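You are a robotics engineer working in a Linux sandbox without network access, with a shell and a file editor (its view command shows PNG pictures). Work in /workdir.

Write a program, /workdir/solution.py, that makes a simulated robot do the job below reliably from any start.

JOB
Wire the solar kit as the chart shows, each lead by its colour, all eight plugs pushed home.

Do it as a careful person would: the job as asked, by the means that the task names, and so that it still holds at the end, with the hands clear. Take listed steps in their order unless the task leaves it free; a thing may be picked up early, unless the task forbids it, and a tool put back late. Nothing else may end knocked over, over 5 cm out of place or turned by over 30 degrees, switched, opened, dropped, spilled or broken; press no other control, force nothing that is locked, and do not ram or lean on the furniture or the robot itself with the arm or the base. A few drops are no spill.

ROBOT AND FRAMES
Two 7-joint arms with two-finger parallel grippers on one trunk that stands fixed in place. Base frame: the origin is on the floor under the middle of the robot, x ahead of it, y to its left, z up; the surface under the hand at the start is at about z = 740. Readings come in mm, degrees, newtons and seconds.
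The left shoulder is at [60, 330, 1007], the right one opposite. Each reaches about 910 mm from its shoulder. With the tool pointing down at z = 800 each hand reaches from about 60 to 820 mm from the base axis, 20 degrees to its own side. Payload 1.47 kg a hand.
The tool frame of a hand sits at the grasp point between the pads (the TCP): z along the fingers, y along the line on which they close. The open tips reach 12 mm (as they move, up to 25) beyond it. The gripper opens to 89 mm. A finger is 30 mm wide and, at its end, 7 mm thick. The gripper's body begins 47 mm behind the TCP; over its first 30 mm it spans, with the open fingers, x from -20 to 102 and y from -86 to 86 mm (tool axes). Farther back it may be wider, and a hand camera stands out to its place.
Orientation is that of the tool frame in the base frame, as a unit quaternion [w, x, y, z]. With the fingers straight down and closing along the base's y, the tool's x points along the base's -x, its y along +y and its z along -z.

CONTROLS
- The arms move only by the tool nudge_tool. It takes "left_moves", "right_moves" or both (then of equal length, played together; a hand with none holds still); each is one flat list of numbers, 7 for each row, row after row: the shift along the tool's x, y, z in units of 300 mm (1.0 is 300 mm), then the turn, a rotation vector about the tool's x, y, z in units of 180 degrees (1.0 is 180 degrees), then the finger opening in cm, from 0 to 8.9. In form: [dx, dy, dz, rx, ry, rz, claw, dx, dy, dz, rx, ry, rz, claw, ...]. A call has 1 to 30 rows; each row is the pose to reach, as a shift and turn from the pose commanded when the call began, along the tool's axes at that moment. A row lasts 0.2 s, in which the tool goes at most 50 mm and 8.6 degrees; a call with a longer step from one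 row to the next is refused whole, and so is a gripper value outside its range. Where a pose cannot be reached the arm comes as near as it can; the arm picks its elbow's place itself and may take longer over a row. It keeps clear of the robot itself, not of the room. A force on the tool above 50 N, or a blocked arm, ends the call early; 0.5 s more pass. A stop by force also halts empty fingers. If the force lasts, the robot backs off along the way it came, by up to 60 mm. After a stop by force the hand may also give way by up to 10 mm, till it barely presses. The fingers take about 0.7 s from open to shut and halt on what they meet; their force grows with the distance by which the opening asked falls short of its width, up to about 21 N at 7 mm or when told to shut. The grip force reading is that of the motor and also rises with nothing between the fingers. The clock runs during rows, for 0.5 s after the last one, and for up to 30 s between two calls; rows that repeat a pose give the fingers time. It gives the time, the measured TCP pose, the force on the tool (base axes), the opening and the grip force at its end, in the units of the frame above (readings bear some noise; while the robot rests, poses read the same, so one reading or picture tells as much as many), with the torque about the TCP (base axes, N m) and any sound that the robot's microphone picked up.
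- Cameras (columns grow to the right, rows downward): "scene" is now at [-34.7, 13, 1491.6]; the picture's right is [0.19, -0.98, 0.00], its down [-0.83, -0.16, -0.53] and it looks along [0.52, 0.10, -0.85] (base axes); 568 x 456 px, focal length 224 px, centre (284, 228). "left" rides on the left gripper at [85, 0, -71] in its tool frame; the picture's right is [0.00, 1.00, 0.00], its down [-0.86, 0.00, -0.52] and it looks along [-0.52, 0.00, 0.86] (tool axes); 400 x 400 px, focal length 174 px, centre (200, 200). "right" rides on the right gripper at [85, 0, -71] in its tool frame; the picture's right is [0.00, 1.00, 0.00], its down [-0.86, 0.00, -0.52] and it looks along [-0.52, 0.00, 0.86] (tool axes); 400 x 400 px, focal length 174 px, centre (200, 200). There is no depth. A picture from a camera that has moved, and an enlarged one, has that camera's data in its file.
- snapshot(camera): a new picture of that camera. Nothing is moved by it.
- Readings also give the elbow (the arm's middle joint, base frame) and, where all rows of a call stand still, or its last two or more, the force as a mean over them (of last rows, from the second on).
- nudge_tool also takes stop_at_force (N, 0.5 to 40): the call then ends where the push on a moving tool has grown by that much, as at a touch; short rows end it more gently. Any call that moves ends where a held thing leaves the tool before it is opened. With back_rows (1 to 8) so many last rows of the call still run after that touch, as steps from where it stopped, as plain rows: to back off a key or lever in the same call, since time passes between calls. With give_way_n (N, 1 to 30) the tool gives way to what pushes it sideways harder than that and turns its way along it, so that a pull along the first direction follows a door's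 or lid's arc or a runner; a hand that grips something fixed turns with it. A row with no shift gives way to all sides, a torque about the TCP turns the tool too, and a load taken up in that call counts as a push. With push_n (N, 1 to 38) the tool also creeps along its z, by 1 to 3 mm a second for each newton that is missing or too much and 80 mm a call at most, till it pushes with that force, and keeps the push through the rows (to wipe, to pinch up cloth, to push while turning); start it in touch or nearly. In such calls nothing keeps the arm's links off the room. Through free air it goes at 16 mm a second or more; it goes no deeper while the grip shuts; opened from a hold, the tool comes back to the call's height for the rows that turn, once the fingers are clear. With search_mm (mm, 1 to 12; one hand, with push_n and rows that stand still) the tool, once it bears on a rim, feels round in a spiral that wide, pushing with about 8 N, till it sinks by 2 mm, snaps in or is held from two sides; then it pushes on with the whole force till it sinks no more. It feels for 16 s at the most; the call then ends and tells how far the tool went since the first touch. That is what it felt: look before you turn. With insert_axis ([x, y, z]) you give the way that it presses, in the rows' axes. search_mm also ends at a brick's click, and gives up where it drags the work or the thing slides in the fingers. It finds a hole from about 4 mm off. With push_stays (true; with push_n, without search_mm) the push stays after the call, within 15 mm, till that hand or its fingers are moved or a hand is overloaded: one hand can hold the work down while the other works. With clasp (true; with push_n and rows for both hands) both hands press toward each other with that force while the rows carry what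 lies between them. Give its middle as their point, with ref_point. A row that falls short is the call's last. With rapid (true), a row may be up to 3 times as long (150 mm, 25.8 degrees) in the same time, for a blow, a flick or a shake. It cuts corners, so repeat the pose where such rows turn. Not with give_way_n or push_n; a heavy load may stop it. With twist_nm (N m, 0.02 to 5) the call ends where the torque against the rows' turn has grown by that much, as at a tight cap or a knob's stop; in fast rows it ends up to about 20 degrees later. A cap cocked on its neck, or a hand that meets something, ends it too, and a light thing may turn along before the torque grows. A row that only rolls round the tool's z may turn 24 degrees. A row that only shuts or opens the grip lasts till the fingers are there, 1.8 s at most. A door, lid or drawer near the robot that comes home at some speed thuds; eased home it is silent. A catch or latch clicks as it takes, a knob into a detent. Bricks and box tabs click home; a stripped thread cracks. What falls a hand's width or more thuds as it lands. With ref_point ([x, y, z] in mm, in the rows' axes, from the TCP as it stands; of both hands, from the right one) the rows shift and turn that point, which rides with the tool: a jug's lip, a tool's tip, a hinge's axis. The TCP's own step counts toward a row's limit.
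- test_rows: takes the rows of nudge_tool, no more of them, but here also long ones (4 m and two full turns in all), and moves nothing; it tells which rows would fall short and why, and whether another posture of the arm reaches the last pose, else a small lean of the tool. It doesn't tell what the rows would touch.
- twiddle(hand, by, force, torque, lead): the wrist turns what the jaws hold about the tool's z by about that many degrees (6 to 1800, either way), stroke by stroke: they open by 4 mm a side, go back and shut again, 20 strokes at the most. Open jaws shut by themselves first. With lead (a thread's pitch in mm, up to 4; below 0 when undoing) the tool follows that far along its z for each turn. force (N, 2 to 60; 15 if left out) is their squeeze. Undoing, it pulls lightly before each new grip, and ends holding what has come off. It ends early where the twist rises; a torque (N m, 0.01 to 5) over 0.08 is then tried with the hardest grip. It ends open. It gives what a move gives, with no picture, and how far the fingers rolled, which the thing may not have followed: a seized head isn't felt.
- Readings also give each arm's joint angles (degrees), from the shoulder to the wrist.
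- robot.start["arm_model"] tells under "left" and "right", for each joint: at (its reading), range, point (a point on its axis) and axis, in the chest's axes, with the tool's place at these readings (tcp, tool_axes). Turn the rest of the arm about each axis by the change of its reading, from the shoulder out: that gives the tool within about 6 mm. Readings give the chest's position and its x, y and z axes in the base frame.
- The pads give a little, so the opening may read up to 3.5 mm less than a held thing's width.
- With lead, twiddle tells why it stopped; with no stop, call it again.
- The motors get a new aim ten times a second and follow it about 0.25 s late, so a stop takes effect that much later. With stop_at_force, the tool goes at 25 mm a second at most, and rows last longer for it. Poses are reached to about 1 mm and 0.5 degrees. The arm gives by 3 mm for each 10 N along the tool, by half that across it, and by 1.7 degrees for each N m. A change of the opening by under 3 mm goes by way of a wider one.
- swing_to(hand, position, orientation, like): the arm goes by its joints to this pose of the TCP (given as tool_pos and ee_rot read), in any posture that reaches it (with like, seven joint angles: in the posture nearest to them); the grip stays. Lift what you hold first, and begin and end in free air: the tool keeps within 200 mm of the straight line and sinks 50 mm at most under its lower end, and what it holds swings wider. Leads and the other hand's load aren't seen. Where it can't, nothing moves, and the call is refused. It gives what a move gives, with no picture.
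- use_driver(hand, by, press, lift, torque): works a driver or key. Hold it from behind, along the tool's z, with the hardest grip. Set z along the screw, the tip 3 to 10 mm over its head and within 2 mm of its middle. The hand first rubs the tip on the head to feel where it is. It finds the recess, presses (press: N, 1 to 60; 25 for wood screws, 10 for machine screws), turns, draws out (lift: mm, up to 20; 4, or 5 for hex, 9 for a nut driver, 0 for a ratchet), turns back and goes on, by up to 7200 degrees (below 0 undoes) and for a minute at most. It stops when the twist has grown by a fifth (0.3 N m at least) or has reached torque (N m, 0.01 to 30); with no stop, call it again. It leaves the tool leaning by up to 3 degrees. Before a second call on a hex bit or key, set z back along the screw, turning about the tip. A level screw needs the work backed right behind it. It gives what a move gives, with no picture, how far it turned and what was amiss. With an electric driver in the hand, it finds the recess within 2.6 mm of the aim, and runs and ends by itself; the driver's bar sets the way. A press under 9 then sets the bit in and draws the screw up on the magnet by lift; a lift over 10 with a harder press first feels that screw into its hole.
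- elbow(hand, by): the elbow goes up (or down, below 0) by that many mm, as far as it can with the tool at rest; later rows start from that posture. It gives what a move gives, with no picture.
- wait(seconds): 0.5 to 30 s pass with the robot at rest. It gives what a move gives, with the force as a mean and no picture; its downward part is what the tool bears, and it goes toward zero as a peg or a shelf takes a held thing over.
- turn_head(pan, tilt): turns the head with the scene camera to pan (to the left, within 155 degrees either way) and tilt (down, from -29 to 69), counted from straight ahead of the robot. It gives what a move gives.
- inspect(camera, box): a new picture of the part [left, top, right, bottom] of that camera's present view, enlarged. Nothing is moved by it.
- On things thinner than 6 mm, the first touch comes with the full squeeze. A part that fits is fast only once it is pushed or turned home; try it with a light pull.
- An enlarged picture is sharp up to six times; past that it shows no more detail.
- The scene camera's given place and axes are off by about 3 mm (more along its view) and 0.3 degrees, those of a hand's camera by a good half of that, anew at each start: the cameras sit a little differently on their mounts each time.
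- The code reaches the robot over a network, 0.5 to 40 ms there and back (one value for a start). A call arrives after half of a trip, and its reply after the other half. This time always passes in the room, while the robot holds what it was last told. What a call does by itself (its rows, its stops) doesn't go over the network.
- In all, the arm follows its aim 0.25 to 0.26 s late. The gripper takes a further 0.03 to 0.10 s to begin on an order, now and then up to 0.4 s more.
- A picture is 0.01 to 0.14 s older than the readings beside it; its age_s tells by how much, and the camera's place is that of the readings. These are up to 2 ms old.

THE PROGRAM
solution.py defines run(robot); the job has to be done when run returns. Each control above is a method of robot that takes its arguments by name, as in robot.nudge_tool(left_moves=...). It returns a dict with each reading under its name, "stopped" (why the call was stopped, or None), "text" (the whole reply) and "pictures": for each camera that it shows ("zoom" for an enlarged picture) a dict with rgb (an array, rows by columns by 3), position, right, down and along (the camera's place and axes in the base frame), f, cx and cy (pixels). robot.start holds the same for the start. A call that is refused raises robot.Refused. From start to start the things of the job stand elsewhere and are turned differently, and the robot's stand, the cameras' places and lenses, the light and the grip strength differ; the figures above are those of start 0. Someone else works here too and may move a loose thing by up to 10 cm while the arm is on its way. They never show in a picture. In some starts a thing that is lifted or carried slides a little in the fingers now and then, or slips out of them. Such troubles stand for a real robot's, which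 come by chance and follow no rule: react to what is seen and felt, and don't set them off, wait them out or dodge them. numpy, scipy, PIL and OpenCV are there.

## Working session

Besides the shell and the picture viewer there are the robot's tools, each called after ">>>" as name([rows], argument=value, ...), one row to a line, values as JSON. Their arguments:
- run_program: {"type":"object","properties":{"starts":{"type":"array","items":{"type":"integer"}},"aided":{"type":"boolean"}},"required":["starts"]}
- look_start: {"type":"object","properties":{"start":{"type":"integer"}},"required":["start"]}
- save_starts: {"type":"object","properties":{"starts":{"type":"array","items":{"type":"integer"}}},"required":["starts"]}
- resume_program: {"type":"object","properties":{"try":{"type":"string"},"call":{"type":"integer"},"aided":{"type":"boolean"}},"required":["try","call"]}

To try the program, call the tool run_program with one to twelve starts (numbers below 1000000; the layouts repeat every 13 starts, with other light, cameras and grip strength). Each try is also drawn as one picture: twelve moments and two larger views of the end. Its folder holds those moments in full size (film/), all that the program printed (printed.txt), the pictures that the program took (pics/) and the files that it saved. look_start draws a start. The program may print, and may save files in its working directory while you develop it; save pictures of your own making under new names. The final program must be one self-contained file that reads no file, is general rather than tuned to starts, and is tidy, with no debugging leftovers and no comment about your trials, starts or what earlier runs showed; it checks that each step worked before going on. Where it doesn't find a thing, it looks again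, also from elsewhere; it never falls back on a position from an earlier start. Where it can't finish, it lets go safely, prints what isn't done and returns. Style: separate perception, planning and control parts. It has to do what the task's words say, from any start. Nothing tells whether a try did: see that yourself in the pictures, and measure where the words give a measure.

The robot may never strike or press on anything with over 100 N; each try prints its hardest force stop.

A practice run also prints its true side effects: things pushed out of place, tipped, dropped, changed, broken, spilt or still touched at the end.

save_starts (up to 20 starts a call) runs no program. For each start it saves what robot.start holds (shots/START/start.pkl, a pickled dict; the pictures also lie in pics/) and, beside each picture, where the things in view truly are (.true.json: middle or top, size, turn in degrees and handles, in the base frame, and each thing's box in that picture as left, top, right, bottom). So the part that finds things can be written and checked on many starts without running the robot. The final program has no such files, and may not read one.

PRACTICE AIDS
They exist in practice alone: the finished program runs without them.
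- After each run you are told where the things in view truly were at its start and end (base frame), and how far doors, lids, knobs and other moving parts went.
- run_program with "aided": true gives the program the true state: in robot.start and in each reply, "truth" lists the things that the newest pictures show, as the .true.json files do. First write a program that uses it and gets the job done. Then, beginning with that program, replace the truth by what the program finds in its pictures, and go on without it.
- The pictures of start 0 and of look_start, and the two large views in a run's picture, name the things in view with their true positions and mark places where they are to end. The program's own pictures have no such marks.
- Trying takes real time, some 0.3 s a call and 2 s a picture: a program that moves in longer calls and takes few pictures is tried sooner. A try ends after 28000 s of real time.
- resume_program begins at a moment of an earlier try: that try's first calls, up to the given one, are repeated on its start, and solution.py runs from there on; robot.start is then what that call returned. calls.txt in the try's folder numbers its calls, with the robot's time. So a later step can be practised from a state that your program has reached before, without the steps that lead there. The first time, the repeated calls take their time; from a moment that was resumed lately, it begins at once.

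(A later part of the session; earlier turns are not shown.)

View /workdir/v.png

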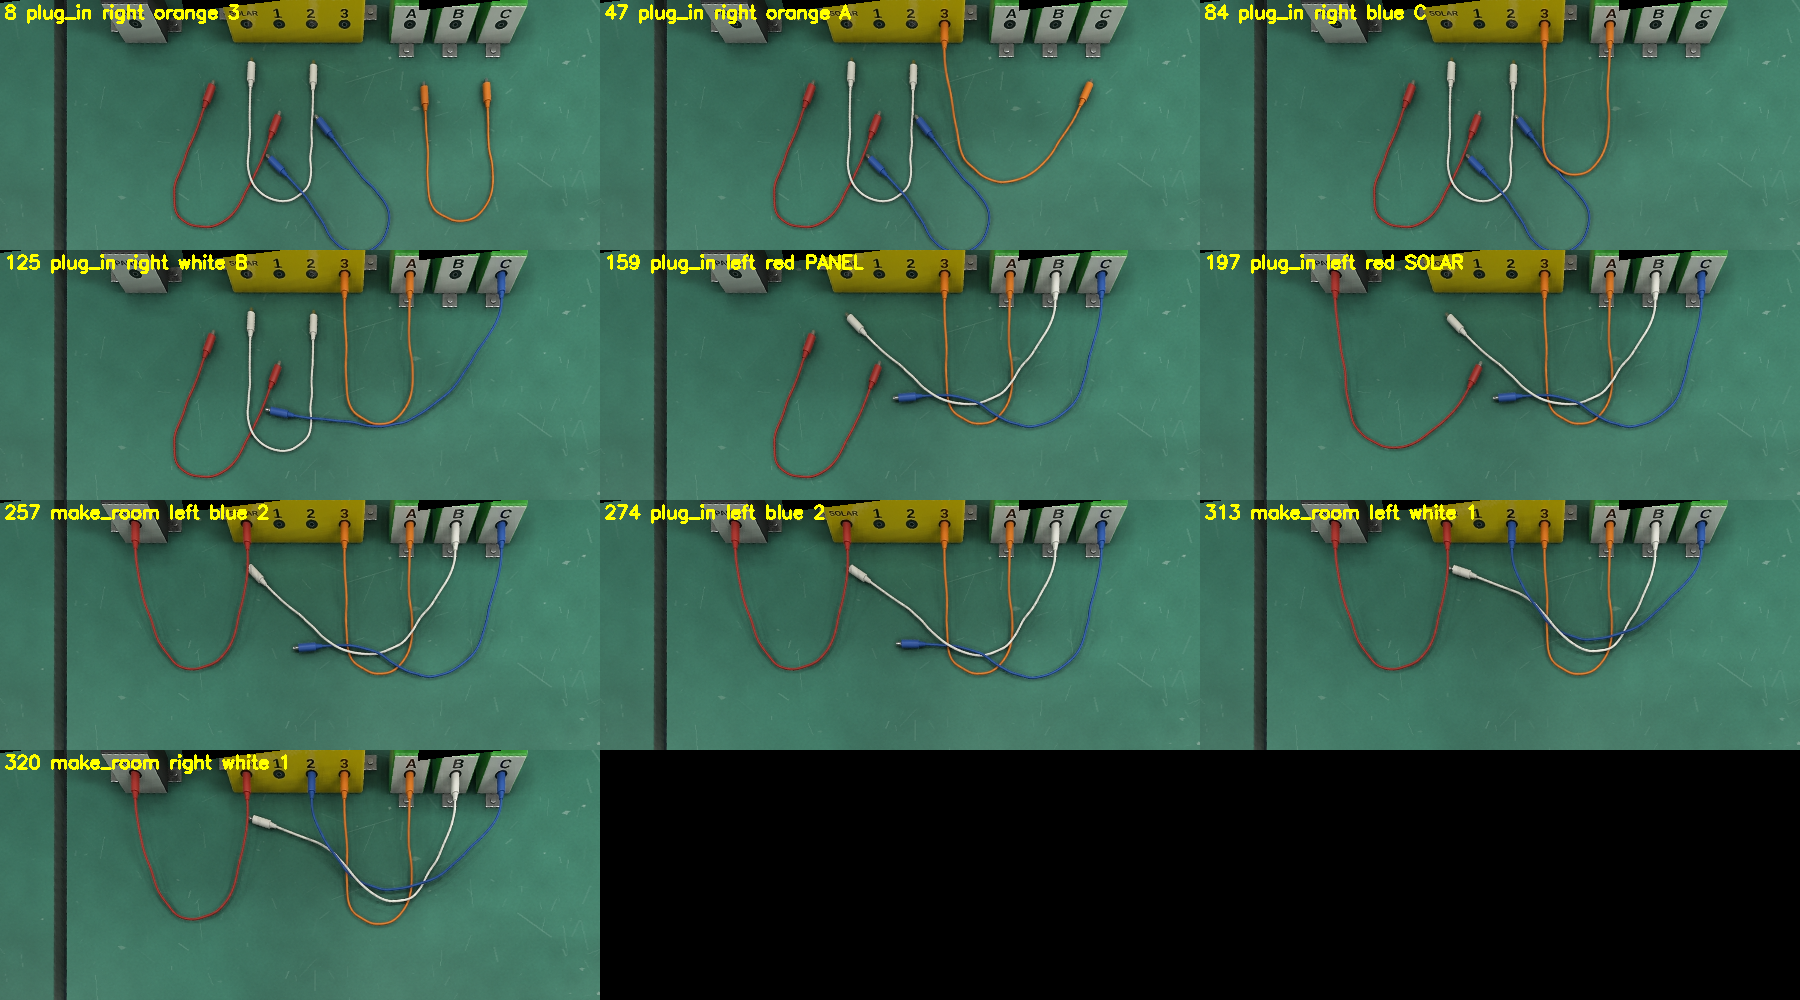

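```bash
cd /workdir/dev; wc -l *.py; cat p0_head.py p1_perception.py
```

```text
    7 build.py
   13 cmp.py
   64 dbg.py
   13 heads.py
   35 inj.py
   43 lib.py
    7 mod.py
  128 p0_head.py
  532 p1_perception.py
  284 p2_planning.py
  508 p3_control.py
    9 sh2.py
    8 show.py
   19 sm.py
   25 t1.py
   10 t10.py
   18 t11.py
   12 t12.py
   11 t2.py
   24 t3.py
   21 t4.py
   16 t5.py
    9 t6.py
   13 t7.py
   33 t8.py
    9 t9.py
   37 util.py
 1908 total
"""Wire the solar kit as its chart shows.

The head camera finds the sockets and reads their labels and the chart. Then, until every socket
shows a seated plug of the right colour, the bench is surveyed and one plug is dealt with: a hand
measures it with its own camera, picks it up and pushes it in until it snaps. A plug that cannot
be gripped properly where it lies is first moved into the open.

Lengths are in mm, angles in degrees, forces in N, and places in the robot's base frame.
"""
from contextlib import suppress
from dataclasses import dataclass, field
from functools import lru_cache
from itertools import product

import cv2
import numpy as np
from scipy import ndimage
from scipy.optimize import least_squares, linear_sum_assignment
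from scipy.spatial.transform import Rotation

UP = np.array([0.0, 0.0, 1.0])
BENCH_Z = 740.0

# The parts. Places along a plug count from its middle toward its pin.
PLUG_RADIUS = 6.0
PLUG_TIP = 24.0
PLUG_FRONT = 16.0
PLUG_REAR = -13.0
PLUG_TAIL = -24.0
SLEEVE_RADIUS = 2.8
PIN_LENGTH = PLUG_TIP - PLUG_FRONT
CABLE_LENGTH = 400.0
SOCKET_RADIUS = 9.0
SOCKET_RECESS = 1.5

COLOURS = ("red", "white", "blue", "orange")
UNIT_LABELS = ("SOLAR", "1", "2", "3")
DEVICE_LABELS = ("PANEL", "A", "B", "C")


class Setback(Exception):
    """A step did not work out."""


def unit(vector):
    return vector / np.linalg.norm(vector, axis=-1, keepdims=True)


def heading(yaw):
    """The level direction with this yaw."""
    return np.array([np.cos(np.radians(yaw)), np.sin(np.radians(yaw)), 0.0])


def yaw_of(direction):
    return float(np.degrees(np.arctan2(direction[1], direction[0])))


def left_of(direction):
    return unit(np.cross(UP, direction))


def at_height(point, z):
    return np.array([point[0], point[1], z])


def path_length(points):
    return np.linalg.norm(np.diff(points, axis=0), axis=1).sum()


@dataclass(eq=False)
class Plug:
    colour: str
    centre: np.ndarray
    axis: np.ndarray

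    def at(self, along):
        return self.centre + along * self.axis

    def is_near(self, other, reach):
        return self.colour == other.colour and np.linalg.norm(self.centre - other.centre) < reach

    @property
    def pitch(self):
        return np.degrees(np.arcsin(self.axis[2]))


@dataclass(eq=False)
class Socket:
    """A socket at `position` for the head camera, and at `seen_by[side]` for a hand's camera."""
    label: str
    position: np.ndarray
    colour: str = ""
    seen_by: dict = field(default_factory=dict)
    filled: bool = False
    checked: bool = False

    def seated_plug(self, inward, side=None):
        """Its plug, pushed home, as that hand's camera or else the head camera would see it."""
        mouth = self.seen_by.get(side, self.position)
        return Plug(self.colour, mouth - PLUG_FRONT * inward, inward)


@dataclass
class Kit:
    """The row of devices: a point on the foot of its front, and the way plugs go in."""
    foot: np.ndarray
    inward: np.ndarray
    sockets: list = field(default_factory=list)

    @property
    def left(self):
        return left_of(self.inward)

    def distance(self, points):
        """How far points lie in front of the devices."""
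        return (self.foot - points) @ self.inward

    def place(self, distance, left, height):
        return self.foot - distance * self.inward + left * self.left + height * UP

    def sockets_for(self, colour):
        return [socket for socket in self.sockets if socket.colour == colour]

    def other_socket(self, socket):
        """The socket for the other end of this one's lead."""
        return next(other for other in self.sockets_for(socket.colour) if other is not socket)


# ======================================================================================
# Perception
# ======================================================================================

# Colours of the leads and of what is none, as multiples of the bench mat's colour.
LEAD_TINTS = {"red": (2.3, 0.47, 0.5), "white": (2.95, 1.65, 1.9),
              "blue": (0.75, 0.72, 1.4), "orange": (2.95, 1.05, 0.57)}
OTHER_TINTS = ((0.8, 0.47, 0.6), (0.4, 0.25, 0.3), (0.2, 0.14, 0.16), (2.8, 1.4, 0.25))
MAT, OTHER = len(COLOURS), len(COLOURS) + 1

# Colours of the chart's bars, as multiples of its paper's colour.
BAR_TINTS = {"red": (0.8, 0.2, 0.2), "white": (1.0, 1.0, 1.0),
             "blue": (0.2, 0.4, 0.8), "orange": (1.05, 0.6, 0.2)}

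GLYPHS = {"1": ("..#..", "###..", "..#..", "..#..", "..#..", "..#..", "#####"),
          "2": (".###.", "#...#", "...##", "..##.", ".##..", "##...", "#####"),
          "3": (".###.", "#...#", "....#", "..##.", "....#", "#...#", ".###."),
          "A": ("..#..", "..#..", ".#.#.", ".#.#.", ".###.", "#...#", "#...#"),
          "B": ("####.", "#...#", "#...#", "####.", "#...#", "#...#", "####."),
          "C": (".###.", "#...#", "#....", "#....", "#....", "#...#", ".###.")}


def interpolate(image, pixels):
    """The image's values at an array (rows, columns, 2) of pixel places; 0 outside."""
    pixels = np.asarray(pixels, np.float32)
    return cv2.remap(image, pixels[..., 0], pixels[..., 1], cv2.INTER_LINEAR)


class View:
    """A picture with its camera."""

    def __init__(self, picture):
        self.rgb = np.asarray(picture["rgb"], np.float32)
        self.eye = np.asarray(picture["position"], float)
        self.axes = np.array([picture["right"], picture["down"], picture["along"]], float)
        self.focal = float(picture["f"])
        self.middle = np.array([picture["cx"], picture["cy"]], float) - 0.5
        self.size = np.array(self.rgb.shape[1::-1])

    def project(self, points):
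        local = (points - self.eye) @ self.axes.T
        return self.middle + self.focal * local[..., :2] / np.maximum(local[..., 2:], 1.0)

    def rays(self, pixels):
        slope = (np.asarray(pixels, float) - self.middle) / self.focal
        return unit(slope @ self.axes[:2] + self.axes[2])

    def hit(self, pixels, point, normal):
        """Where the rays of these pixels meet a plane."""
        rays = self.rays(pixels)
        return self.eye + rays * ((point - self.eye) @ normal / (rays @ normal))[..., None]

    def margin(self, points):
        """How many pixels inside the picture's border points lie."""
        pixels = self.project(points)
        return np.minimum(pixels, self.size - 1 - pixels).min(axis=-1)

    def pixels_per_mm(self, point):
        return self.focal / ((point - self.eye) @ self.axes[2])


class Sheet:
    """A rectangle in space, drawn straight-on from one or more views."""

    def __init__(self, views, corner, across, down, size, step):
        self.corner, self.step = corner, step
        self.axes = np.array([across, down])
        columns, rows = np.meshgrid(np.arange(size[0] / step), np.arange(size[1] / step))
        self.points = self.world(np.dstack([columns, rows]))
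        self.rgb = np.zeros(self.points.shape, np.float32)
        best = np.zeros(columns.shape)
        for view in views:
            margin = view.margin(self.points)
            better = margin > best
            self.rgb[better] = interpolate(view.rgb, view.project(self.points))[better]
            best = np.maximum(best, margin)

    def world(self, cells):
        return self.corner + self.step * np.asarray(cells, float) @ self.axes

    def cells(self, points):
        return (points - self.corner) @ self.axes.T / self.step

    def look_up(self, layer, points):
        """The values that a layer of this sheet has at an array of points."""
        cells = np.moveaxis(self.cells(points), -1, 0)
        return ndimage.map_coordinates(layer, cells[::-1], order=0)


# ---- The kit and its chart -----------------------------------------------------------

def yellow_mask(rgb):
    red, green, blue = np.moveaxis(rgb, -1, 0)
    return (red > 0.9 * green) & (green > 0.75 * red) & (blue < 0.5 * green) & (green > 50)


def find_kit(view):
    """The kit's front, from the lower edge of the yellow battery unit; None if it isn't seen."""
    count, blobs, stats, middles = cv2.connectedComponentsWithStats(
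        yellow_mask(view.rgb).astype(np.uint8))
    for blob in sorted(range(1, count), key=lambda k: -stats[k, cv2.CC_STAT_AREA]):
        middle = view.hit(middles[blob], (BENCH_Z + 70) * UP, UP)
        side = np.sqrt(stats[blob, cv2.CC_STAT_AREA]) / view.pixels_per_mm(middle)
        if not (250 < np.hypot(*middle[:2]) < 1000 and 110 < side < 260):
            continue
        mask = blobs == blob
        columns = np.flatnonzero(mask.any(axis=0))
        rows = len(mask) - 0.5 - mask[::-1, columns].argmax(axis=0)
        edge = view.hit(np.column_stack([columns, rows]), BENCH_Z * UP, UP)
        kept = edge
        for tolerance in (12, 6, 3):
            line = cv2.fitLine(kept[:, :2].astype(np.float32), cv2.DIST_L1, 0, 0.01, 0.01).ravel()
            inward = np.array([line[1], -line[0], 0.0])
            kept = edge[np.abs((edge[:, :2] - line[2:]) @ inward[:2]) < tolerance]
            if len(kept) < len(edge) / 2:
                break
        else:
            foot = kept.mean(axis=0)
            return Kit(foot, inward * np.sign(inward @ foot))
    return None


def disc_contrast(sheet):
    """How much darker than its surround, on every side, a socket's disc at each cell is."""
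    grey = sheet.rgb.max(axis=2)
    reach = int(1.6 * SOCKET_RADIUS / sheet.step)
    down, across = np.mgrid[-reach:reach + 1, -reach:reach + 1] * sheet.step / SOCKET_RADIUS
    radius, angle = np.hypot(across, down), np.degrees(np.arctan2(across, down))

    def mean(zone):
        return cv2.filter2D(grey, -1, (zone / zone.sum()).astype(np.float32))

    contrasts = []
    for side in (-108, -36, 36, 108):
        sector = np.abs(angle - side) < 36
        disc = mean(sector & (radius > 0.55) & (radius < 0.95))
        surround = mean(sector & (radius > 1.05) & (radius < 1.45))
        contrasts.append((surround - disc) / (surround + disc + 20))
    return np.min(contrasts, axis=0)


def find_sockets(views, kit):
    """The eight labelled sockets in the kit's front; empty if they aren't all seen."""
    sheet = Sheet(views, kit.place(0, 500, 120), -kit.left, -UP, (1000, 120), 0.5)
    contrast = disc_contrast(sheet)
    on_unit, on_devices = [], []
    for _ in range(len(UNIT_LABELS + DEVICE_LABELS)):
        row, column = np.unravel_index(contrast.argmax(), contrast.shape)
        if contrast[row, column] < 0.15:
            return []
        cv2.circle(contrast, (int(column), int(row)), int(25 / sheet.step), 0, -1)
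        position = sheet.world((column, row))
        centres = [disc_centre(view, position, kit.inward) for view in views]
        position = next((centre for centre in centres if centre is not None), position)
        label = Sheet(views, position + 24 * kit.left + 32 * UP, -kit.left, -UP, (48, 22), 0.25)
        group = on_unit if yellow_mask(label.rgb).mean() > 0.3 else on_devices
        group.append((position, last_word(label.rgb, 0.25 * len(label.rgb))))
    sockets = []
    for group, labels in ((on_unit, UNIT_LABELS), (on_devices, DEVICE_LABELS)):
        names = name_words([word for _, word in group], labels)
        if not names:
            return []
        sockets += [Socket(name, position) for name, (position, _) in zip(names, group)]
    return sorted(sockets, key=lambda socket: -socket.position @ kit.left)


def last_word(rgb, least_height):
    """The ink of the last word in a line of dark print, cut out tightly; None if there is none."""
    grey = rgb[..., :2].mean(axis=2)
    paper = np.percentile(grey, 75)
    ink = np.clip((paper - grey) / max(paper - np.percentile(grey, 2), 1.0), 0, 1)
    marks, _ = ndimage.label(ink > 0.5)
    letters = [(rows, columns) for rows, columns in ndimage.find_objects(marks)
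               if rows.stop - rows.start >= least_height and rows.start > 0
               and columns.start > 0 and columns.stop < ink.shape[1]]
    if not letters:
        return None
    letters.sort(key=lambda letter: -letter[1].stop)
    rows, columns = letters[0]
    first = columns.start
    for _, letter in letters[1:]:
        if first - letter.stop > 0.33 * (rows.stop - rows.start):
            break
        first = min(first, letter.start)
    return ink[rows, first:columns.stop]


def likeness(word, label):
    """How well a word's ink matches a label: by shape for one letter, by length for a word."""
    is_long = word.shape[1] > 1.7 * word.shape[0]
    if label not in GLYPHS or is_long:
        return float(is_long and label not in GLYPHS)
    glyph = np.array([[mark == "#" for mark in row] for row in GLYPHS[label]], float)
    small = cv2.resize(word, glyph.shape[::-1], interpolation=cv2.INTER_AREA)
    return float(np.corrcoef(small.ravel(), glyph.ravel())[0, 1])


def name_words(words, labels):
    """Gives each word one of the labels; empty if they can't be read."""
    if len(words) != len(labels) or any(word is None for word in words):
        return []
    scores = np.nan_to_num([[likeness(word, label) for label in labels] for word in words])
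    rows, columns = linear_sum_assignment(scores, maximize=True)
    return [labels[k] for k in columns] if scores[rows, columns].min() > 0.3 else []


def chart_boxes(rgb, darkness):
    """The insides of the chart's framed fields, as (left, top, width, height)."""
    grey = rgb.min(axis=2)
    paper = cv2.blur(cv2.morphologyEx(grey, cv2.MORPH_CLOSE, np.ones((21, 21))), (9, 9))
    _, _, stats, _ = cv2.connectedComponentsWithStats(
        (grey > darkness * paper).astype(np.uint8), connectivity=4)
    return [(x, y, w, h) for x, y, w, h, area in stats[1:]
            if 0.1 < w / rgb.shape[1] < 0.3 and 1.8 < w / h < 4.5 and area > 0.5 * w * h]


def read_chart(view, kit):
    """The colour that the chart asks for at each label; empty if it can't be read."""
    sheet = Sheet([view], kit.place(-180, 260, 460), -kit.left, -UP, (680, 400), 0.7)
    for darkness in (0.8, 0.88, 0.7):
        boxes = sorted(chart_boxes(sheet.rgb, darkness))
        if len(boxes) == 2 * len(COLOURS):
            break
    else:
        return {}
    sides = [sorted(side, key=lambda box: box[1]) for side in (boxes[:4], boxes[4:])]
    misfits = []
    for (x, y, w, h), (end_x, end_y, _, end_h) in zip(*sides):
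        paper = np.percentile(sheet.rgb[y:y + h, x:x + w], 75, axis=(0, 1))
        lines = [np.linspace((x + w + 10, y + share * h), (end_x - 10, end_y + share * end_h), 40)
                 for share in np.linspace(0.1, 0.9, 17)]
        tints = np.median(interpolate(sheet.rgb, lines), axis=1) / paper
        tint = tints[(np.ptp(tints, axis=1) + 0.1 * tints.max(axis=1)).argmax()]
< truncated lines 391-394 >
...UNIT_LABELS, DEVICE_LABELS)):
        words = [last_word(sheet.rgb[y + 2:y + h - 2, x + 2:x + w - 2], 0.25 * h)
                 for x, y, w, h in side]
        wiring.update(zip(name_words(words, labels), colours))
    return wiring if len(wiring) == 2 * len(COLOURS) else {}


# ---- Outlines fitted to edges --------------------------------------------------------

def edges_near(image, pixels, normals, reach):
    """For each pixel the offset along its normal of the image's steepest fall, and that slope."""
    offsets = np.arange(-np.ceil(reach) - 1.5, np.ceil(reach) + 2, 0.5)
    profiles = interpolate(image, pixels[:, None] + offsets[:, None] * normals[:, None])
    slopes = -2 * ndimage.gaussian_filter1d(profiles, 1.6, axis=1, order=1)
    peak = 2 + slopes[:, 2:-2].argmax(axis=1)
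    before, best, after = (slopes[np.arange(len(peak)), peak + k] for k in (-1, 0, 1))
    shift = 0.5 * (before - after) / np.minimum(before - 2 * best + after, -1e-6)
    return offsets[peak] + 0.5 * np.clip(shift, -1, 1), best


def fit_outline(outline, count, pictures, reaches):
    """Fits the parameters of a bright thing's outline to the edges in some (view, image) pairs.

    outline(parameters, view) gives points on it and points just outside it. Its `count`
    parameters are expected between -1 and 1; edges are sought within each of `reaches` (mm) in
    turn. Returns the parameters and, for each picture, which points lie on an edge.
    """
    def misses(parameters, targets):
        return [((view.project(outline(parameters, view)[0]) - found) * normals).sum(axis=1) / scale
                for view, found, normals, scale, _ in targets]

    def residuals(parameters, targets, slack):
        miss = np.concatenate(misses(parameters, targets)) * np.hstack([t[-1] for t in targets])
        forgiving = slack * np.sign(miss) * np.sqrt(np.log1p((miss / slack) ** 2))
        return np.concatenate([forgiving, 0.3 * parameters])

    parameters = np.zeros(count)
    for reach in reaches:
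        targets = []
        for view, image in pictures:
            points, outside = outline(parameters, view)
            pixels, scale = view.project(points), view.pixels_per_mm(points.mean(axis=0))
            normals = unit(view.project(outside) - pixels)
            offsets, strengths = edges_near(image, pixels, normals, reach * scale)
            usable = (strengths > 2) & (view.margin(points) > reach * scale + 3)
            targets.append((view, pixels + offsets[:, None] * normals, normals, scale, usable))
        parameters = least_squares(residuals, parameters, args=(targets, reach / 5), max_nfev=20).x
    on_edge = [target[-1] & (np.abs(miss) < max(0.4, 0.6 / target[3]))
               for miss, target in zip(misses(parameters, targets), targets)]
    return parameters, on_edge


def disc_centre(view, guess, inward, degrees=360):
    """A socket's centre in the plane of a guess, from the top of its rim; None if unclear."""
    plane = np.array([left_of(inward), UP])
    angles = np.radians(np.arange(5, degrees, 10) - degrees / 2)
    rim = SOCKET_RADIUS * np.column_stack([np.sin(angles), np.cos(angles)]) @ plane

    def outline(parameters, _):
        points = guess + 3 * parameters[:2] @ plane + rim * (1 + 0.05 * parameters[2])
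        return points, points + 0.01 * rim

    if view.margin(guess + 1.5 * rim).min() < 0:
        return None
    parameters, (on_edge,) = fit_outline(outline, 3, [(view, -view.rgb.max(axis=2))], (2.0, 1.0))
    return guess + 3 * parameters[:2] @ plane if on_edge.mean() > 0.6 else None


def triangulate_socket(views, guess, inward):
    """A socket's place from two or more views; None if they don't agree on one."""
    rays = []
    for view in views:
        sheet = Sheet([view], guess + 32 * (left_of(inward) + UP), -left_of(inward), -UP,
                      (64, 64), 0.5)
        contrast = disc_contrast(sheet) * (np.linalg.norm(sheet.points - guess, axis=2) < 18)
        if contrast.max() > 0.15:
            centre = disc_centre(view, sheet.points.reshape(-1, 3)[contrast.argmax()], inward)
            if centre is not None:
                rays.append((view.eye, unit(centre - view.eye)))
    if len(rays) < 2:
        return None
    across = [np.eye(3) - np.outer(ray, ray) for _, ray in rays]
    point = np.linalg.solve(sum(across), sum(m @ eye for m, (eye, _) in zip(across, rays)))
    miss = max(np.linalg.norm(m @ (point - eye)) for m, (eye, _) in zip(across, rays))
    return point if miss < 1.2 and np.linalg.norm(point - guess) < 25 else None


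# Which of a plug's outline points belong to its front rim, its flanks and its rear.
RIM, FLANKS, REAR = slice(0, 15), slice(15, 31), slice(31, None)


def plug_outline(plug, view):
    """Points on the outline of a plug seen from behind, and points just outside it."""
    side = unit(np.cross(plug.axis, view.eye - plug.centre))
    top = np.cross(side, plug.axis)
    sight = unit(plug.centre - view.eye)
    # A rim is seen as an ellipse, whose normals lean toward the plug's axis.
    ahead = unit(plug.axis - (plug.axis @ sight) * sight) / max(abs(plug.axis @ sight), 0.2)

    def arc(along, radius, degrees):
        cos, sin = np.cos(np.radians(degrees))[:, None], np.sin(np.radians(degrees))[:, None]
        return plug.at(along) + radius * (cos * top + sin * side), cos * ahead + sin * side

    def line(ends, radii, sign, count):
        spine = np.linspace(plug.at(ends[0]), plug.at(ends[1]), count)
        width = sign * np.linspace(*radii, count)[:, None]
        return spine + width * side, np.tile(sign * side, (count, 1))

    parts = [arc(PLUG_FRONT - 1.8, PLUG_RADIUS, np.linspace(-63, 63, 15))]
    for sign in (1, -1):
        parts.append(line((PLUG_REAR + 2, PLUG_FRONT - 4), (PLUG_RADIUS, PLUG_RADIUS), sign, 8))
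    for sign in (1, -1):
        parts += [arc(PLUG_REAR + 0.5, PLUG_RADIUS, sign * np.linspace(105, 138, 4)),
                  line((PLUG_TAIL + 4, PLUG_TAIL + 1), (SLEEVE_RADIUS + 0.5, SLEEVE_RADIUS), sign, 3),
                  arc(PLUG_TAIL + 0.5, SLEEVE_RADIUS, sign * np.linspace(105, 130, 3))]
    points, outward = (np.vstack(part) for part in zip(*parts))
    return points, points + 0.01 * outward


def lead_signal(view, colour):
    """An image in which a lead of this colour is brighter than the bench and the devices."""
    red, green, blue = np.moveaxis(view.rgb, -1, 0)
    if colour == "white":
        return view.rgb.min(axis=2)
    if colour == "blue":
        return np.maximum(blue - green, -0.2 * blue)
    return red - green


def fit_plug(plug, views, shifts, yaw, pitch):
    """Fits a plug that may be off by about these vectors, and by these turns about its front.

    Returns the fitted plug and the shares of its front rim, flanks and rear found on edges.
    """
    turns = np.radians([yaw * left_of(plug.axis), pitch * UP])

    def moved(parameters):
        axis = unit(plug.axis + parameters[:2] @ turns)
        front = plug.at(PLUG_FRONT) + parameters[2:] @ np.array(shifts)
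        return Plug(plug.colour, front - PLUG_FRONT * axis, axis)

    pictures = [(view, lead_signal(view, plug.colour)) for view in views]
    parameters, on_edge = fit_outline(lambda values, view: plug_outline(moved(values), view),
                                      2 + len(shifts), pictures, (3.0, 2.0, 1.0, 1.0))
    shares = [np.mean([found[part] for found in on_edge]) for part in (RIM, FLANKS, REAR)]
    return moved(parameters), shares


def measure_lying_plug(guess, views):
    """The exact pose of a plug on the bench, or None; two views also give its height."""
    level = [5 * guess.axis, 5 * left_of(guess.axis)]
    front, tail = guess.at(PLUG_FRONT), guess.at(PLUG_TAIL)
    best, least_score = None, 1.6
    # A cable that arches up lifts the plug's tail.
    for lift in (0, 8, 16):
        axis = unit(front - views[0].hit(views[0].project(tail), tail + lift * UP, UP))
        plug = Plug(guess.colour, front - PLUG_FRONT * axis, axis)
        plug, shares = fit_plug(plug, views[:1], level, yaw=10, pitch=1)
        if len(views) > 1:
            plug, shares = fit_plug(plug, views, level + [5 * UP], yaw=10, pitch=6)
        if sum(shares) > least_score:
            best, least_score = plug, sum(shares) + 0.15
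    return best


def measure_held_plug(expected, view):
    """The pose of a plug between the fingers; None if it is far from the expected one."""
    left = left_of(expected.axis)
    across_sight = unit(np.cross(left, expected.centre - view.eye))
    shifts = [3 * left, 3 * across_sight]
    plug, (rim, flanks, rear) = fit_plug(expected, [view], shifts, yaw=0.5, pitch=1)
    return plug if rim > 0.5 and flanks + rear > 0.4 else None


def measure_plugged_plug(seated, view):
    """The pose of a plug in its socket and how far it is from home; None if it isn't seen."""
    mouth = disc_centre(view, seated.at(PLUG_FRONT), seated.axis, degrees=180)
    if mouth is None:
        return None
    guess = Plug(seated.colour, mouth - (PLUG_FRONT + 1) * seated.axis, seated.axis)
    plug, (rim, flanks, _) = fit_plug(guess, [view], [5 * seated.axis, left_of(seated.axis)],
                                      yaw=4, pitch=6)
    gap = (mouth - plug.at(PLUG_FRONT)) @ seated.axis + SOCKET_RECESS
    return (plug, gap) if rim > 0.45 and flanks > 0.45 else None


# ---- The bench -----------------------------------------------------------------------

def mat_colour(rgb):
    red, green, blue = np.moveaxis(rgb, -1, 0)
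    mat = rgb[(green > 1.3 * red) & (green > 1.03 * blue) & (green < 1.7 * blue) & (green > 35)]
    if len(mat) < 100:
        raise Setback("the bench isn't in the picture")
    return np.median(mat, axis=0)


def classify(rgb, mat):
    """Each pixel's class, given the mat's colour: an index into COLOURS, MAT or OTHER."""
    def features(tints):
        red, green, blue = np.moveaxis(np.log(np.asarray(tints, np.float32) + 0.05), -1, 0)
        return np.stack([red - green, blue - green, 0.25 * (red + green + blue)], axis=-1)

    samples = [(MAT, np.full(3, light)) for light in (0.4, 0.6, 0.8, 1.0, 1.3)]
    samples += [(OTHER, tint) for tint in OTHER_TINTS]
    for index, colour in enumerate(COLOURS):
        tint = np.array(LEAD_TINTS[colour])
        samples += [(index, light * tint) for light in (0.6, 0.8, 1.0, 1.25)]
        samples.append((index, 0.7 * tint + 0.2))
    classes, tints = zip(*samples)
    known = features(tints)
    nearness = features(rgb / mat) @ known.T - 0.5 * (known ** 2).sum(axis=1)
    return np.array(classes, np.uint8)[nearness.argmax(axis=-1)]


def zone(ahead, left, step=2.0):
    """A grid of (ahead, left) offsets that fills a rectangle."""
    spans = [np.linspace(low, high, int((high - low) / step) + 1) for low, high in (ahead, left)]
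    return np.dstack(np.meshgrid(*spans)).reshape(-1, 2)


def shows_plug(views, plug):
    """Whether a seated plug's colour is seen all along it, up to where it hides the dark socket."""
    view = max(views, key=lambda view: view.margin(plug.centre))
    offsets = [zone((along, along + 6), (-3, 3), 1.5) for along in (-10, 0, PLUG_FRONT - 6)]
    points = plug.centre + np.array(offsets) @ (plug.axis, left_of(plug.axis))
    classes = classify(interpolate(view.rgb, view.project(points)), mat_colour(view.rgb))
    return bool((classes == COLOURS.index(plug.colour)).mean(axis=1).min() > 0.5)


class Bench(Sheet):
    """A patch of the bench seen from above, with the class of each square millimetre."""

    def __init__(self, views, middle, inward, size):
        left = left_of(inward)
        corner = at_height(middle, BENCH_Z + PLUG_RADIUS - 1) + np.dot(size, (left, inward)) / 2
        super().__init__(views, corner, -left, -inward, size, 1.0)
        mat = mat_colour(self.rgb)
        self.classes = classify(self.rgb, mat)
        # Where red or orange blurs into the green mat, the mix is a dull grey.
        warm = (self.layer("red") + self.layer("orange")) > 0
        fringe = ndimage.binary_dilation(warm, iterations=3) & ~warm
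        self.classes[fringe & (self.rgb[..., 2] < 1.15 * mat[2])] = MAT

    def layer(self, colour):
        return (self.classes == COLOURS.index(colour)).astype(np.float32)

    def clutter(self, but=None):
        """The layer of all that isn't mat, or a lead of the colour `but`."""
        free = self.classes == MAT
        if but:
            free |= self.classes == COLOURS.index(but)
        return ndimage.binary_opening(~free).astype(np.float32)

    def cover(self, layer, centres, yaws, offsets):
        """The mean of a layer over a zone laid at each centre with each yaw."""
        ahead = np.array([heading(yaw) for yaw in yaws])
        turned = offsets[:, :1, None] * ahead + offsets[:, 1:, None] * left_of(ahead)
        return self.look_up(layer, centres[:, None, None] + turned).mean(axis=1)

    def plugs(self, colour):
        """The plugs of a colour that lie on the bench, the clearest first."""
        own = self.layer(colour)
        thick = cv2.blur(own, (9, 9)) > 0.55
        thick[1::2], thick[:, 1::2] = False, False
        centres = self.points[thick]
        if not len(centres):
            return []
        yaws = np.arange(-180, 180, 7.5)
        beside = zone((-14, 20), (9, 12), 3)
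        body = self.cover(own, centres, yaws, zone((-14, 16), (-4.5, 4.5), 3))
        scores = (body - self.cover(own, centres, yaws, np.vstack([beside, beside * (1, -1)]))
                  + 0.3 * self.cover(own, centres, yaws, zone((-30, -18), (-1, 1)))
                  - 0.3 * self.cover(own, centres, yaws, zone((21, 31), (-2, 2))))
        scores[body < 0.6] = 0
        plugs = []
        while scores.max() > 0.7 and len(plugs) < 4:
            index, turn = np.unravel_index(scores.argmax(), scores.shape)
            centre = at_height(centres[index], BENCH_Z + PLUG_RADIUS)
            plugs.append(Plug(colour, centre, heading(yaws[turn])))
            along, aside = ((centres - centre) @ axis for axis in (plugs[-1].axis,
                                                                   left_of(plugs[-1].axis)))
            scores[(np.abs(along) < 26) & (np.abs(aside) < 10)] = 0
        return plugs

    def follow_cable(self, plug, length, stride=5.0):
        """Points along a plug's cable, a stride apart, as far as it can be followed."""
        own = cv2.GaussianBlur(self.layer(plug.colour), (0, 0), 1.0)
        turns = np.arange(-36, 37, 4.0)
        path, yaw, unseen = [plug.at(PLUG_TAIL)], yaw_of(-plug.axis), 0
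        while len(path) * stride <= length and unseen < 4:
            seen = self.cover(own, path[-1][None], yaw + turns, zone((3, 13), (0, 0)))[0]
            best = (seen - 0.003 * np.abs(turns)).argmax()
            unseen = 0 if seen[best] > 0.25 else unseen + 1
            yaw += 0 if unseen else turns[best]
            path.append(path[-1] + stride * heading(yaw))
        return np.array(path[:len(path) - unseen])
```

```bash
cd /workdir/dev; cat p2_planning.py
```

```text
# ======================================================================================
# Planning
# ======================================================================================

SIDES = ("left", "right")

# The gripper, in its tool frame: the forward corner of the finger tips, and its other corners.
FINGER_CORNER = np.array([-15.0, 0.0, 25.0])
FINGER_WIDTH = 30.0
GRIPPER_CORNERS = np.array([(x, sign * y, z) for sign in (1, -1) for x, y, z in (
    (-15, 20, 25), (15, 20, 25), (-20, 86, -47), (102, 86, -47), (-56, 30, -79), (115, 30, -60))])

# The fingers lean forward, so that the gripper's body stays clear of the devices.
LEAN = 16.0
FINGER_CLEARANCE = 0.4
GRIP_SETBACK = 5.0
DEVICE_HEIGHT = 155.0
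CARRY_HEIGHT = 66.0
MOST_CROWDING = 0.03


@dataclass
class Pose:
    position: np.ndarray
    rotation: np.ndarray

    def moved(self, shift):
        return Pose(self.position + shift, self.rotation)

    def to_base(self, local):
        return self.position + local @ self.rotation.T

    def to_tool(self, points):
        return (points - self.position) @ self.rotation

    def turn_to(self, other):
        """The rotation vector, in this pose's axes, that leads to the other."""
        return Rotation.from_matrix(self.rotation.T @ other.rotation).as_rotvec(degrees=True)

    def toward(self, other, share):
        turn = Rotation.from_rotvec(share * self.turn_to(other), degrees=True).as_matrix()
        return Pose(self.position + share * (other.position - self.position), self.rotation @ turn)

    def take(self, plug):
        """A plug of the base frame in this tool frame."""
        return Plug(plug.colour, self.to_tool(plug.centre), plug.axis @ self.rotation)

    def carry(self, held):
        """A plug of this tool frame in the base frame."""
        return Plug(held.colour, self.to_base(held.centre), self.rotation @ held.axis)


def attitude(direction, lean):
    """The tool's axes with the fingers down, leaning toward a direction and closing across it."""
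    turn = Rotation.from_euler("ZY", (yaw_of(direction), -lean), degrees=True)
    return turn.as_matrix() @ np.diag([-1.0, 1.0, -1.0])


def finger_pose(corner, direction, lean=LEAN):
    """The pose that puts the finger tips' forward corner at a point."""
    rotation = attitude(direction, lean)
    return Pose(corner - rotation @ FINGER_CORNER, rotation)


def bench_pose(corner, direction, lean=LEAN):
    """As `finger_pose`, at the height where the finger tips just clear the bench."""
    height = BENCH_Z + FINGER_CLEARANCE + FINGER_WIDTH * np.sin(np.radians(max(lean, 0)))
    return finger_pose(at_height(corner, height), direction, lean)


def grasp_pose(plug):
    """The grip on a lying plug with which it can be plugged in."""
    slant = plug.pitch if abs(plug.pitch) > 3 else 0
    return bench_pose(plug.at(PLUG_FRONT - GRIP_SETBACK), plug.axis, LEAN + slant)


def sleeve_pose(plug):
    """The grip behind a plug's body, from where the fingers push against its shoulder."""
    return finger_pose(plug.at(PLUG_REAR - 1.5) - PLUG_RADIUS * UP, plug.axis)


def pinch_pose(point, direction):
    """The upright grip on a part of a lead that runs in this direction, or against it."""
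    return bench_pose(point + FINGER_WIDTH / 2 * direction, direction, lean=0)


def hover_pose(grasp, kit):
    """A viewpoint above a grasp and beside it, on the side away from the devices."""
    aside = grasp.rotation[:, 1]
    return grasp.moved(65 * UP - np.copysign(55, aside @ kit.inward) * aside)


def overview_pose(plug, kit):
    """A viewpoint from which the hand's camera sees a plug and its cable past the fingers."""
    ahead = min(50, kit.distance(plug.centre) - 55)
    return finger_pose(plug.centre + 130 * UP + ahead * kit.inward, kit.inward, lean=0)


def socket_viewpoint(socket, kit, left, height):
    corner = socket.position - 35 * kit.inward + left * kit.left + height * UP
    return finger_pose(corner, kit.inward)


def aiming_pose(held, tip, direction):
    """The pose that holds a plug level, pointing along a direction, with its tip at a point."""
    lean = np.degrees(np.arctan2(held.axis[2], -held.axis[0]))
    rotation = attitude(direction, np.clip(lean, LEAN - 3, LEAN + 8))
    return Pose(tip - rotation @ held.at(PLUG_TIP), rotation)


def carry_route(grasp, held, mouth, kit):
    """From a grasp over the seated plugs to where the plug is seen against its dark socket."""
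    before = aiming_pose(held, mouth - 22 * kit.inward + SOCKET_RADIUS * UP, kit.inward)
    rise = BENCH_Z + CARRY_HEIGHT - mouth[2] - SOCKET_RADIUS
    return [grasp.moved((CARRY_HEIGHT - PLUG_RADIUS) * UP),
            before.moved(rise * UP - 10 * kit.inward), before]


def clears_devices(pose, kit):
    """Whether a hand at the bench keeps off the devices and the plugs seated in them."""
    corners = pose.to_base(GRIPPER_CORNERS)
    tails = [socket.seated_plug(kit.inward).at(PLUG_TAIL) for socket in kit.sockets if socket.filled]
    return (kit.distance(corners[corners[:, 2] < BENCH_Z + DEVICE_HEIGHT]).min() > 8
            and all(np.linalg.norm((tail - pose.position)[:2]) > 48 for tail in tails))


def crowding(bench, centre, direction, length):
    """How much of the room that the fingers need on both sides of a part of a lead is taken."""
    beside = zone(length, (10.5, 19.5), 1.5)
    offsets = np.vstack([beside, beside * (1, -1)])
    return bench.cover(bench.clutter(), centre[None], [yaw_of(direction)], offsets).item()


def covering(bench, centre, direction, colour, width):
    """How much of a part of a lead lies under other leads."""
    offsets = zone((-15, 15), (-width / 2, width / 2), 1.5)
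    return bench.cover(bench.clutter(colour), centre[None], [yaw_of(direction)], offsets).item()


def can_grasp(bench, plug, kit):
    """Whether there is room for the grasp; the raised front of the fingers clears a cable."""
    taken = (crowding(bench, plug.centre, plug.axis, (-20, -4))
             + covering(bench, plug.centre, plug.axis, plug.colour, PLUG_RADIUS))
    return (clears_devices(grasp_pose(plug), kit) and taken < MOST_CROWDING
            and crowding(bench, plug.centre, plug.axis, (-4, 12)) < 8 * MOST_CROWDING)


def hands_for(point, kit):
    """Both sides, the one nearer to a point of the kit first."""
    middle = np.median([socket.position @ kit.left for socket in kit.sockets])
    return SIDES if point @ kit.left > middle else SIDES[::-1]


# ---- The order of the plugs ----------------------------------------------------------

@dataclass(eq=False)
class Task:
    """A lying plug and its socket, with its lead's other plug and that one's socket."""
    plug: Plug
    socket: Socket
    other_plug: Plug
    other_socket: Socket


def open_tasks(plugs, kit):
    """Gives each of the lying plugs the empty socket of its colour on its side."""
    tasks = []
    for colour in COLOURS:
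        sockets = kit.sockets_for(colour)
        empty = [socket for socket in sockets if not socket.filled]
        lying = [plug for plug in plugs if plug.colour == colour][:len(empty)]
        plug_for = dict(zip(empty, sorted(lying, key=lambda plug: -plug.centre @ kit.left)))
        for socket, other in (sockets, sockets[::-1]):
            if socket in plug_for:
                other_plug = plug_for.get(other, other.seated_plug(kit.inward))
                tasks.append(Task(plug_for[socket], socket, other_plug, other))
    return tasks


def plugging_route(task, kit):
    """The main poses that a hand passes through in a task."""
    grasp, mouth = grasp_pose(task.plug), task.socket.position
    held = grasp.take(task.plug)
    return [socket_viewpoint(task.socket, kit, 0, 65), hover_pose(grasp, kit), grasp,
            *carry_route(grasp, held, mouth, kit),
            aiming_pose(held, mouth + 12 * kit.inward, kit.inward)]


def lead_shape(first, second):
    """A guess at how a lead lies: its plugs, joined by a smooth curve as long as its cable."""
    share = np.linspace(0, 1, 60)[:, None]
    weights = np.array([1, 3, 3, 1]) * share ** np.arange(4) * (1 - share) ** np.arange(4)[::-1]
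    for handle in np.arange(20, CABLE_LENGTH, 10):
        cable = weights @ [first.at(PLUG_TAIL), first.at(PLUG_TAIL - handle),
                           second.at(PLUG_TAIL - handle), second.at(PLUG_TAIL)]
        if path_length(cable) > CABLE_LENGTH:
            break
    return np.vstack([first.at(PLUG_FRONT), first.centre, cable, second.centre])


def order_costs(tasks, kit):
    """For each task the trouble to be expected from cables in the way, if it is done first."""
    lying = {task.socket: task.plug for task in tasks}

    @lru_cache(maxsize=None)
    def shape(first, second):
        return lead_shape(first, second)

    seated = {socket: socket.seated_plug(kit.inward) for socket in kit.sockets}
    leads = [kit.sockets_for(colour) for colour in COLOURS]

    def trouble(task, waiting):
        def plug_of(socket):
            return lying[socket] if socket in waiting else seated[socket]

        shapes = [shape(*map(plug_of, lead)) for lead in leads
                  if task.socket not in lead and all(s.filled or s in lying for s in lead)]
        shapes.append(shape(task.plug, plug_of(task.other_socket))[15:])
        gaps = np.array([np.hypot(*(points - task.plug.at(-5)).T[:2]).min() for points in shapes])
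        # A taut cable drags its other end along.
        span = np.linalg.norm(task.socket.position - plug_of(task.other_socket).centre)
        drag = max(0.0, span / CABLE_LENGTH - 0.8) * (task.other_socket in waiting)
        return np.exp(-(gaps / 40) ** 2).sum() + 4 * drag

    def cost(task, waiting):
        return trouble(task, waiting) + least_cost(waiting - {task.socket})

    @lru_cache(maxsize=None)
    def least_cost(waiting):
        return min((cost(task, waiting) for task in tasks if task.socket in waiting), default=0)

    return [cost(task, frozenset(lying)) for task in tasks]


# ---- Making room ---------------------------------------------------------------------

def free_spot(bench, task, kit, near):
    """A task's plug as it would lie, pointing at the devices, at a clear place near a point."""
    comes_along = np.linalg.norm(bench.points - task.plug.at(-15), axis=2) < 45
    clutter = np.where(comes_along, bench.clutter(task.plug.colour), bench.clutter())
    taken = cv2.GaussianBlur(cv2.blur(clutter, (44, 50)), (0, 0), 6)
    distance = kit.distance(bench.points)
    from_other = bench.points - task.other_plug.centre
    own_side = np.sign((task.socket.position - task.other_socket.position) @ kit.left) * kit.left
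    # A cable loops if its plug is pushed back or past the other one, and must not come taut.
    cost = (3000 * taken + 0.5 * np.linalg.norm(bench.points - near, axis=2)
            + 0.5 * np.maximum(distance - kit.distance(near), 0)
            + np.maximum(60 - from_other @ own_side, 0)
            + 3 * np.maximum(np.linalg.norm(from_other, axis=2) - 0.7 * CABLE_LENGTH, 0))
    cost[(distance < 100) | (distance > 220)] = np.inf
    middle = bench.points.reshape(-1, 3)[cost.argmin()]
    return Plug(task.plug.colour, at_height(middle, BENCH_Z + PLUG_RADIUS), kit.inward)


def shifting_routes(bench, plug, spot, kit):
    """Ways to lift a plug onto a spot with an upright grip that may rest on lying cables."""
    if covering(bench, plug.centre, plug.axis, plug.colour, PLUG_RADIUS) > MOST_CROWDING:
        return
    needed = (yaw_of(spot.axis) - yaw_of(plug.axis) + 180) % 360 - 180
    for share, way in product((1, 0.5), sorted((1, -1), key=lambda k: -k * plug.axis @ kit.inward)):
        grip, end = (pinch_pose(centre, way * heading(yaw_of(plug.axis) + turn))
                     .moved(2 * UP)
                     for centre, turn in ((plug.centre, 0), (spot.centre, share * needed)))
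        if clears_devices(grip, kit) and clears_devices(end, kit):
            yield [grip, grip.moved(35 * UP), end.moved(35 * UP), end.moved(1.5 * UP)]


def towing_routes(bench, plug, kit):
    """Ways to draw a plug back by its cable, from the best place to pinch that to the worst."""
    path = bench.follow_cable(plug, 130)
    routes = []
    for index in range(3, len(path) - 3):
        point = path[index - 2:index + 3].mean(axis=0)
        direction = unit(path[index - 3] - path[index + 3])
        length = path_length(path[:index + 1]) - PLUG_TAIL
        taken = (crowding(bench, point, direction, (-17, 17))
                 + covering(bench, point, direction, plug.colour, 3 * PLUG_RADIUS))
        for way in (direction, -direction):
            grip = pinch_pose(point, way)
            end = grip.moved(3 * UP - min(length + 10, 70) * direction)
            if clears_devices(grip, kit) and clears_devices(end, kit):
                cost = length + 1000 * taken - 10 * way @ kit.inward
                routes.append((cost, [grip, grip.moved(6 * UP), end.moved(3 * UP), end]))
    return [route for _, route in sorted(routes, key=lambda entry: entry[0])]
```

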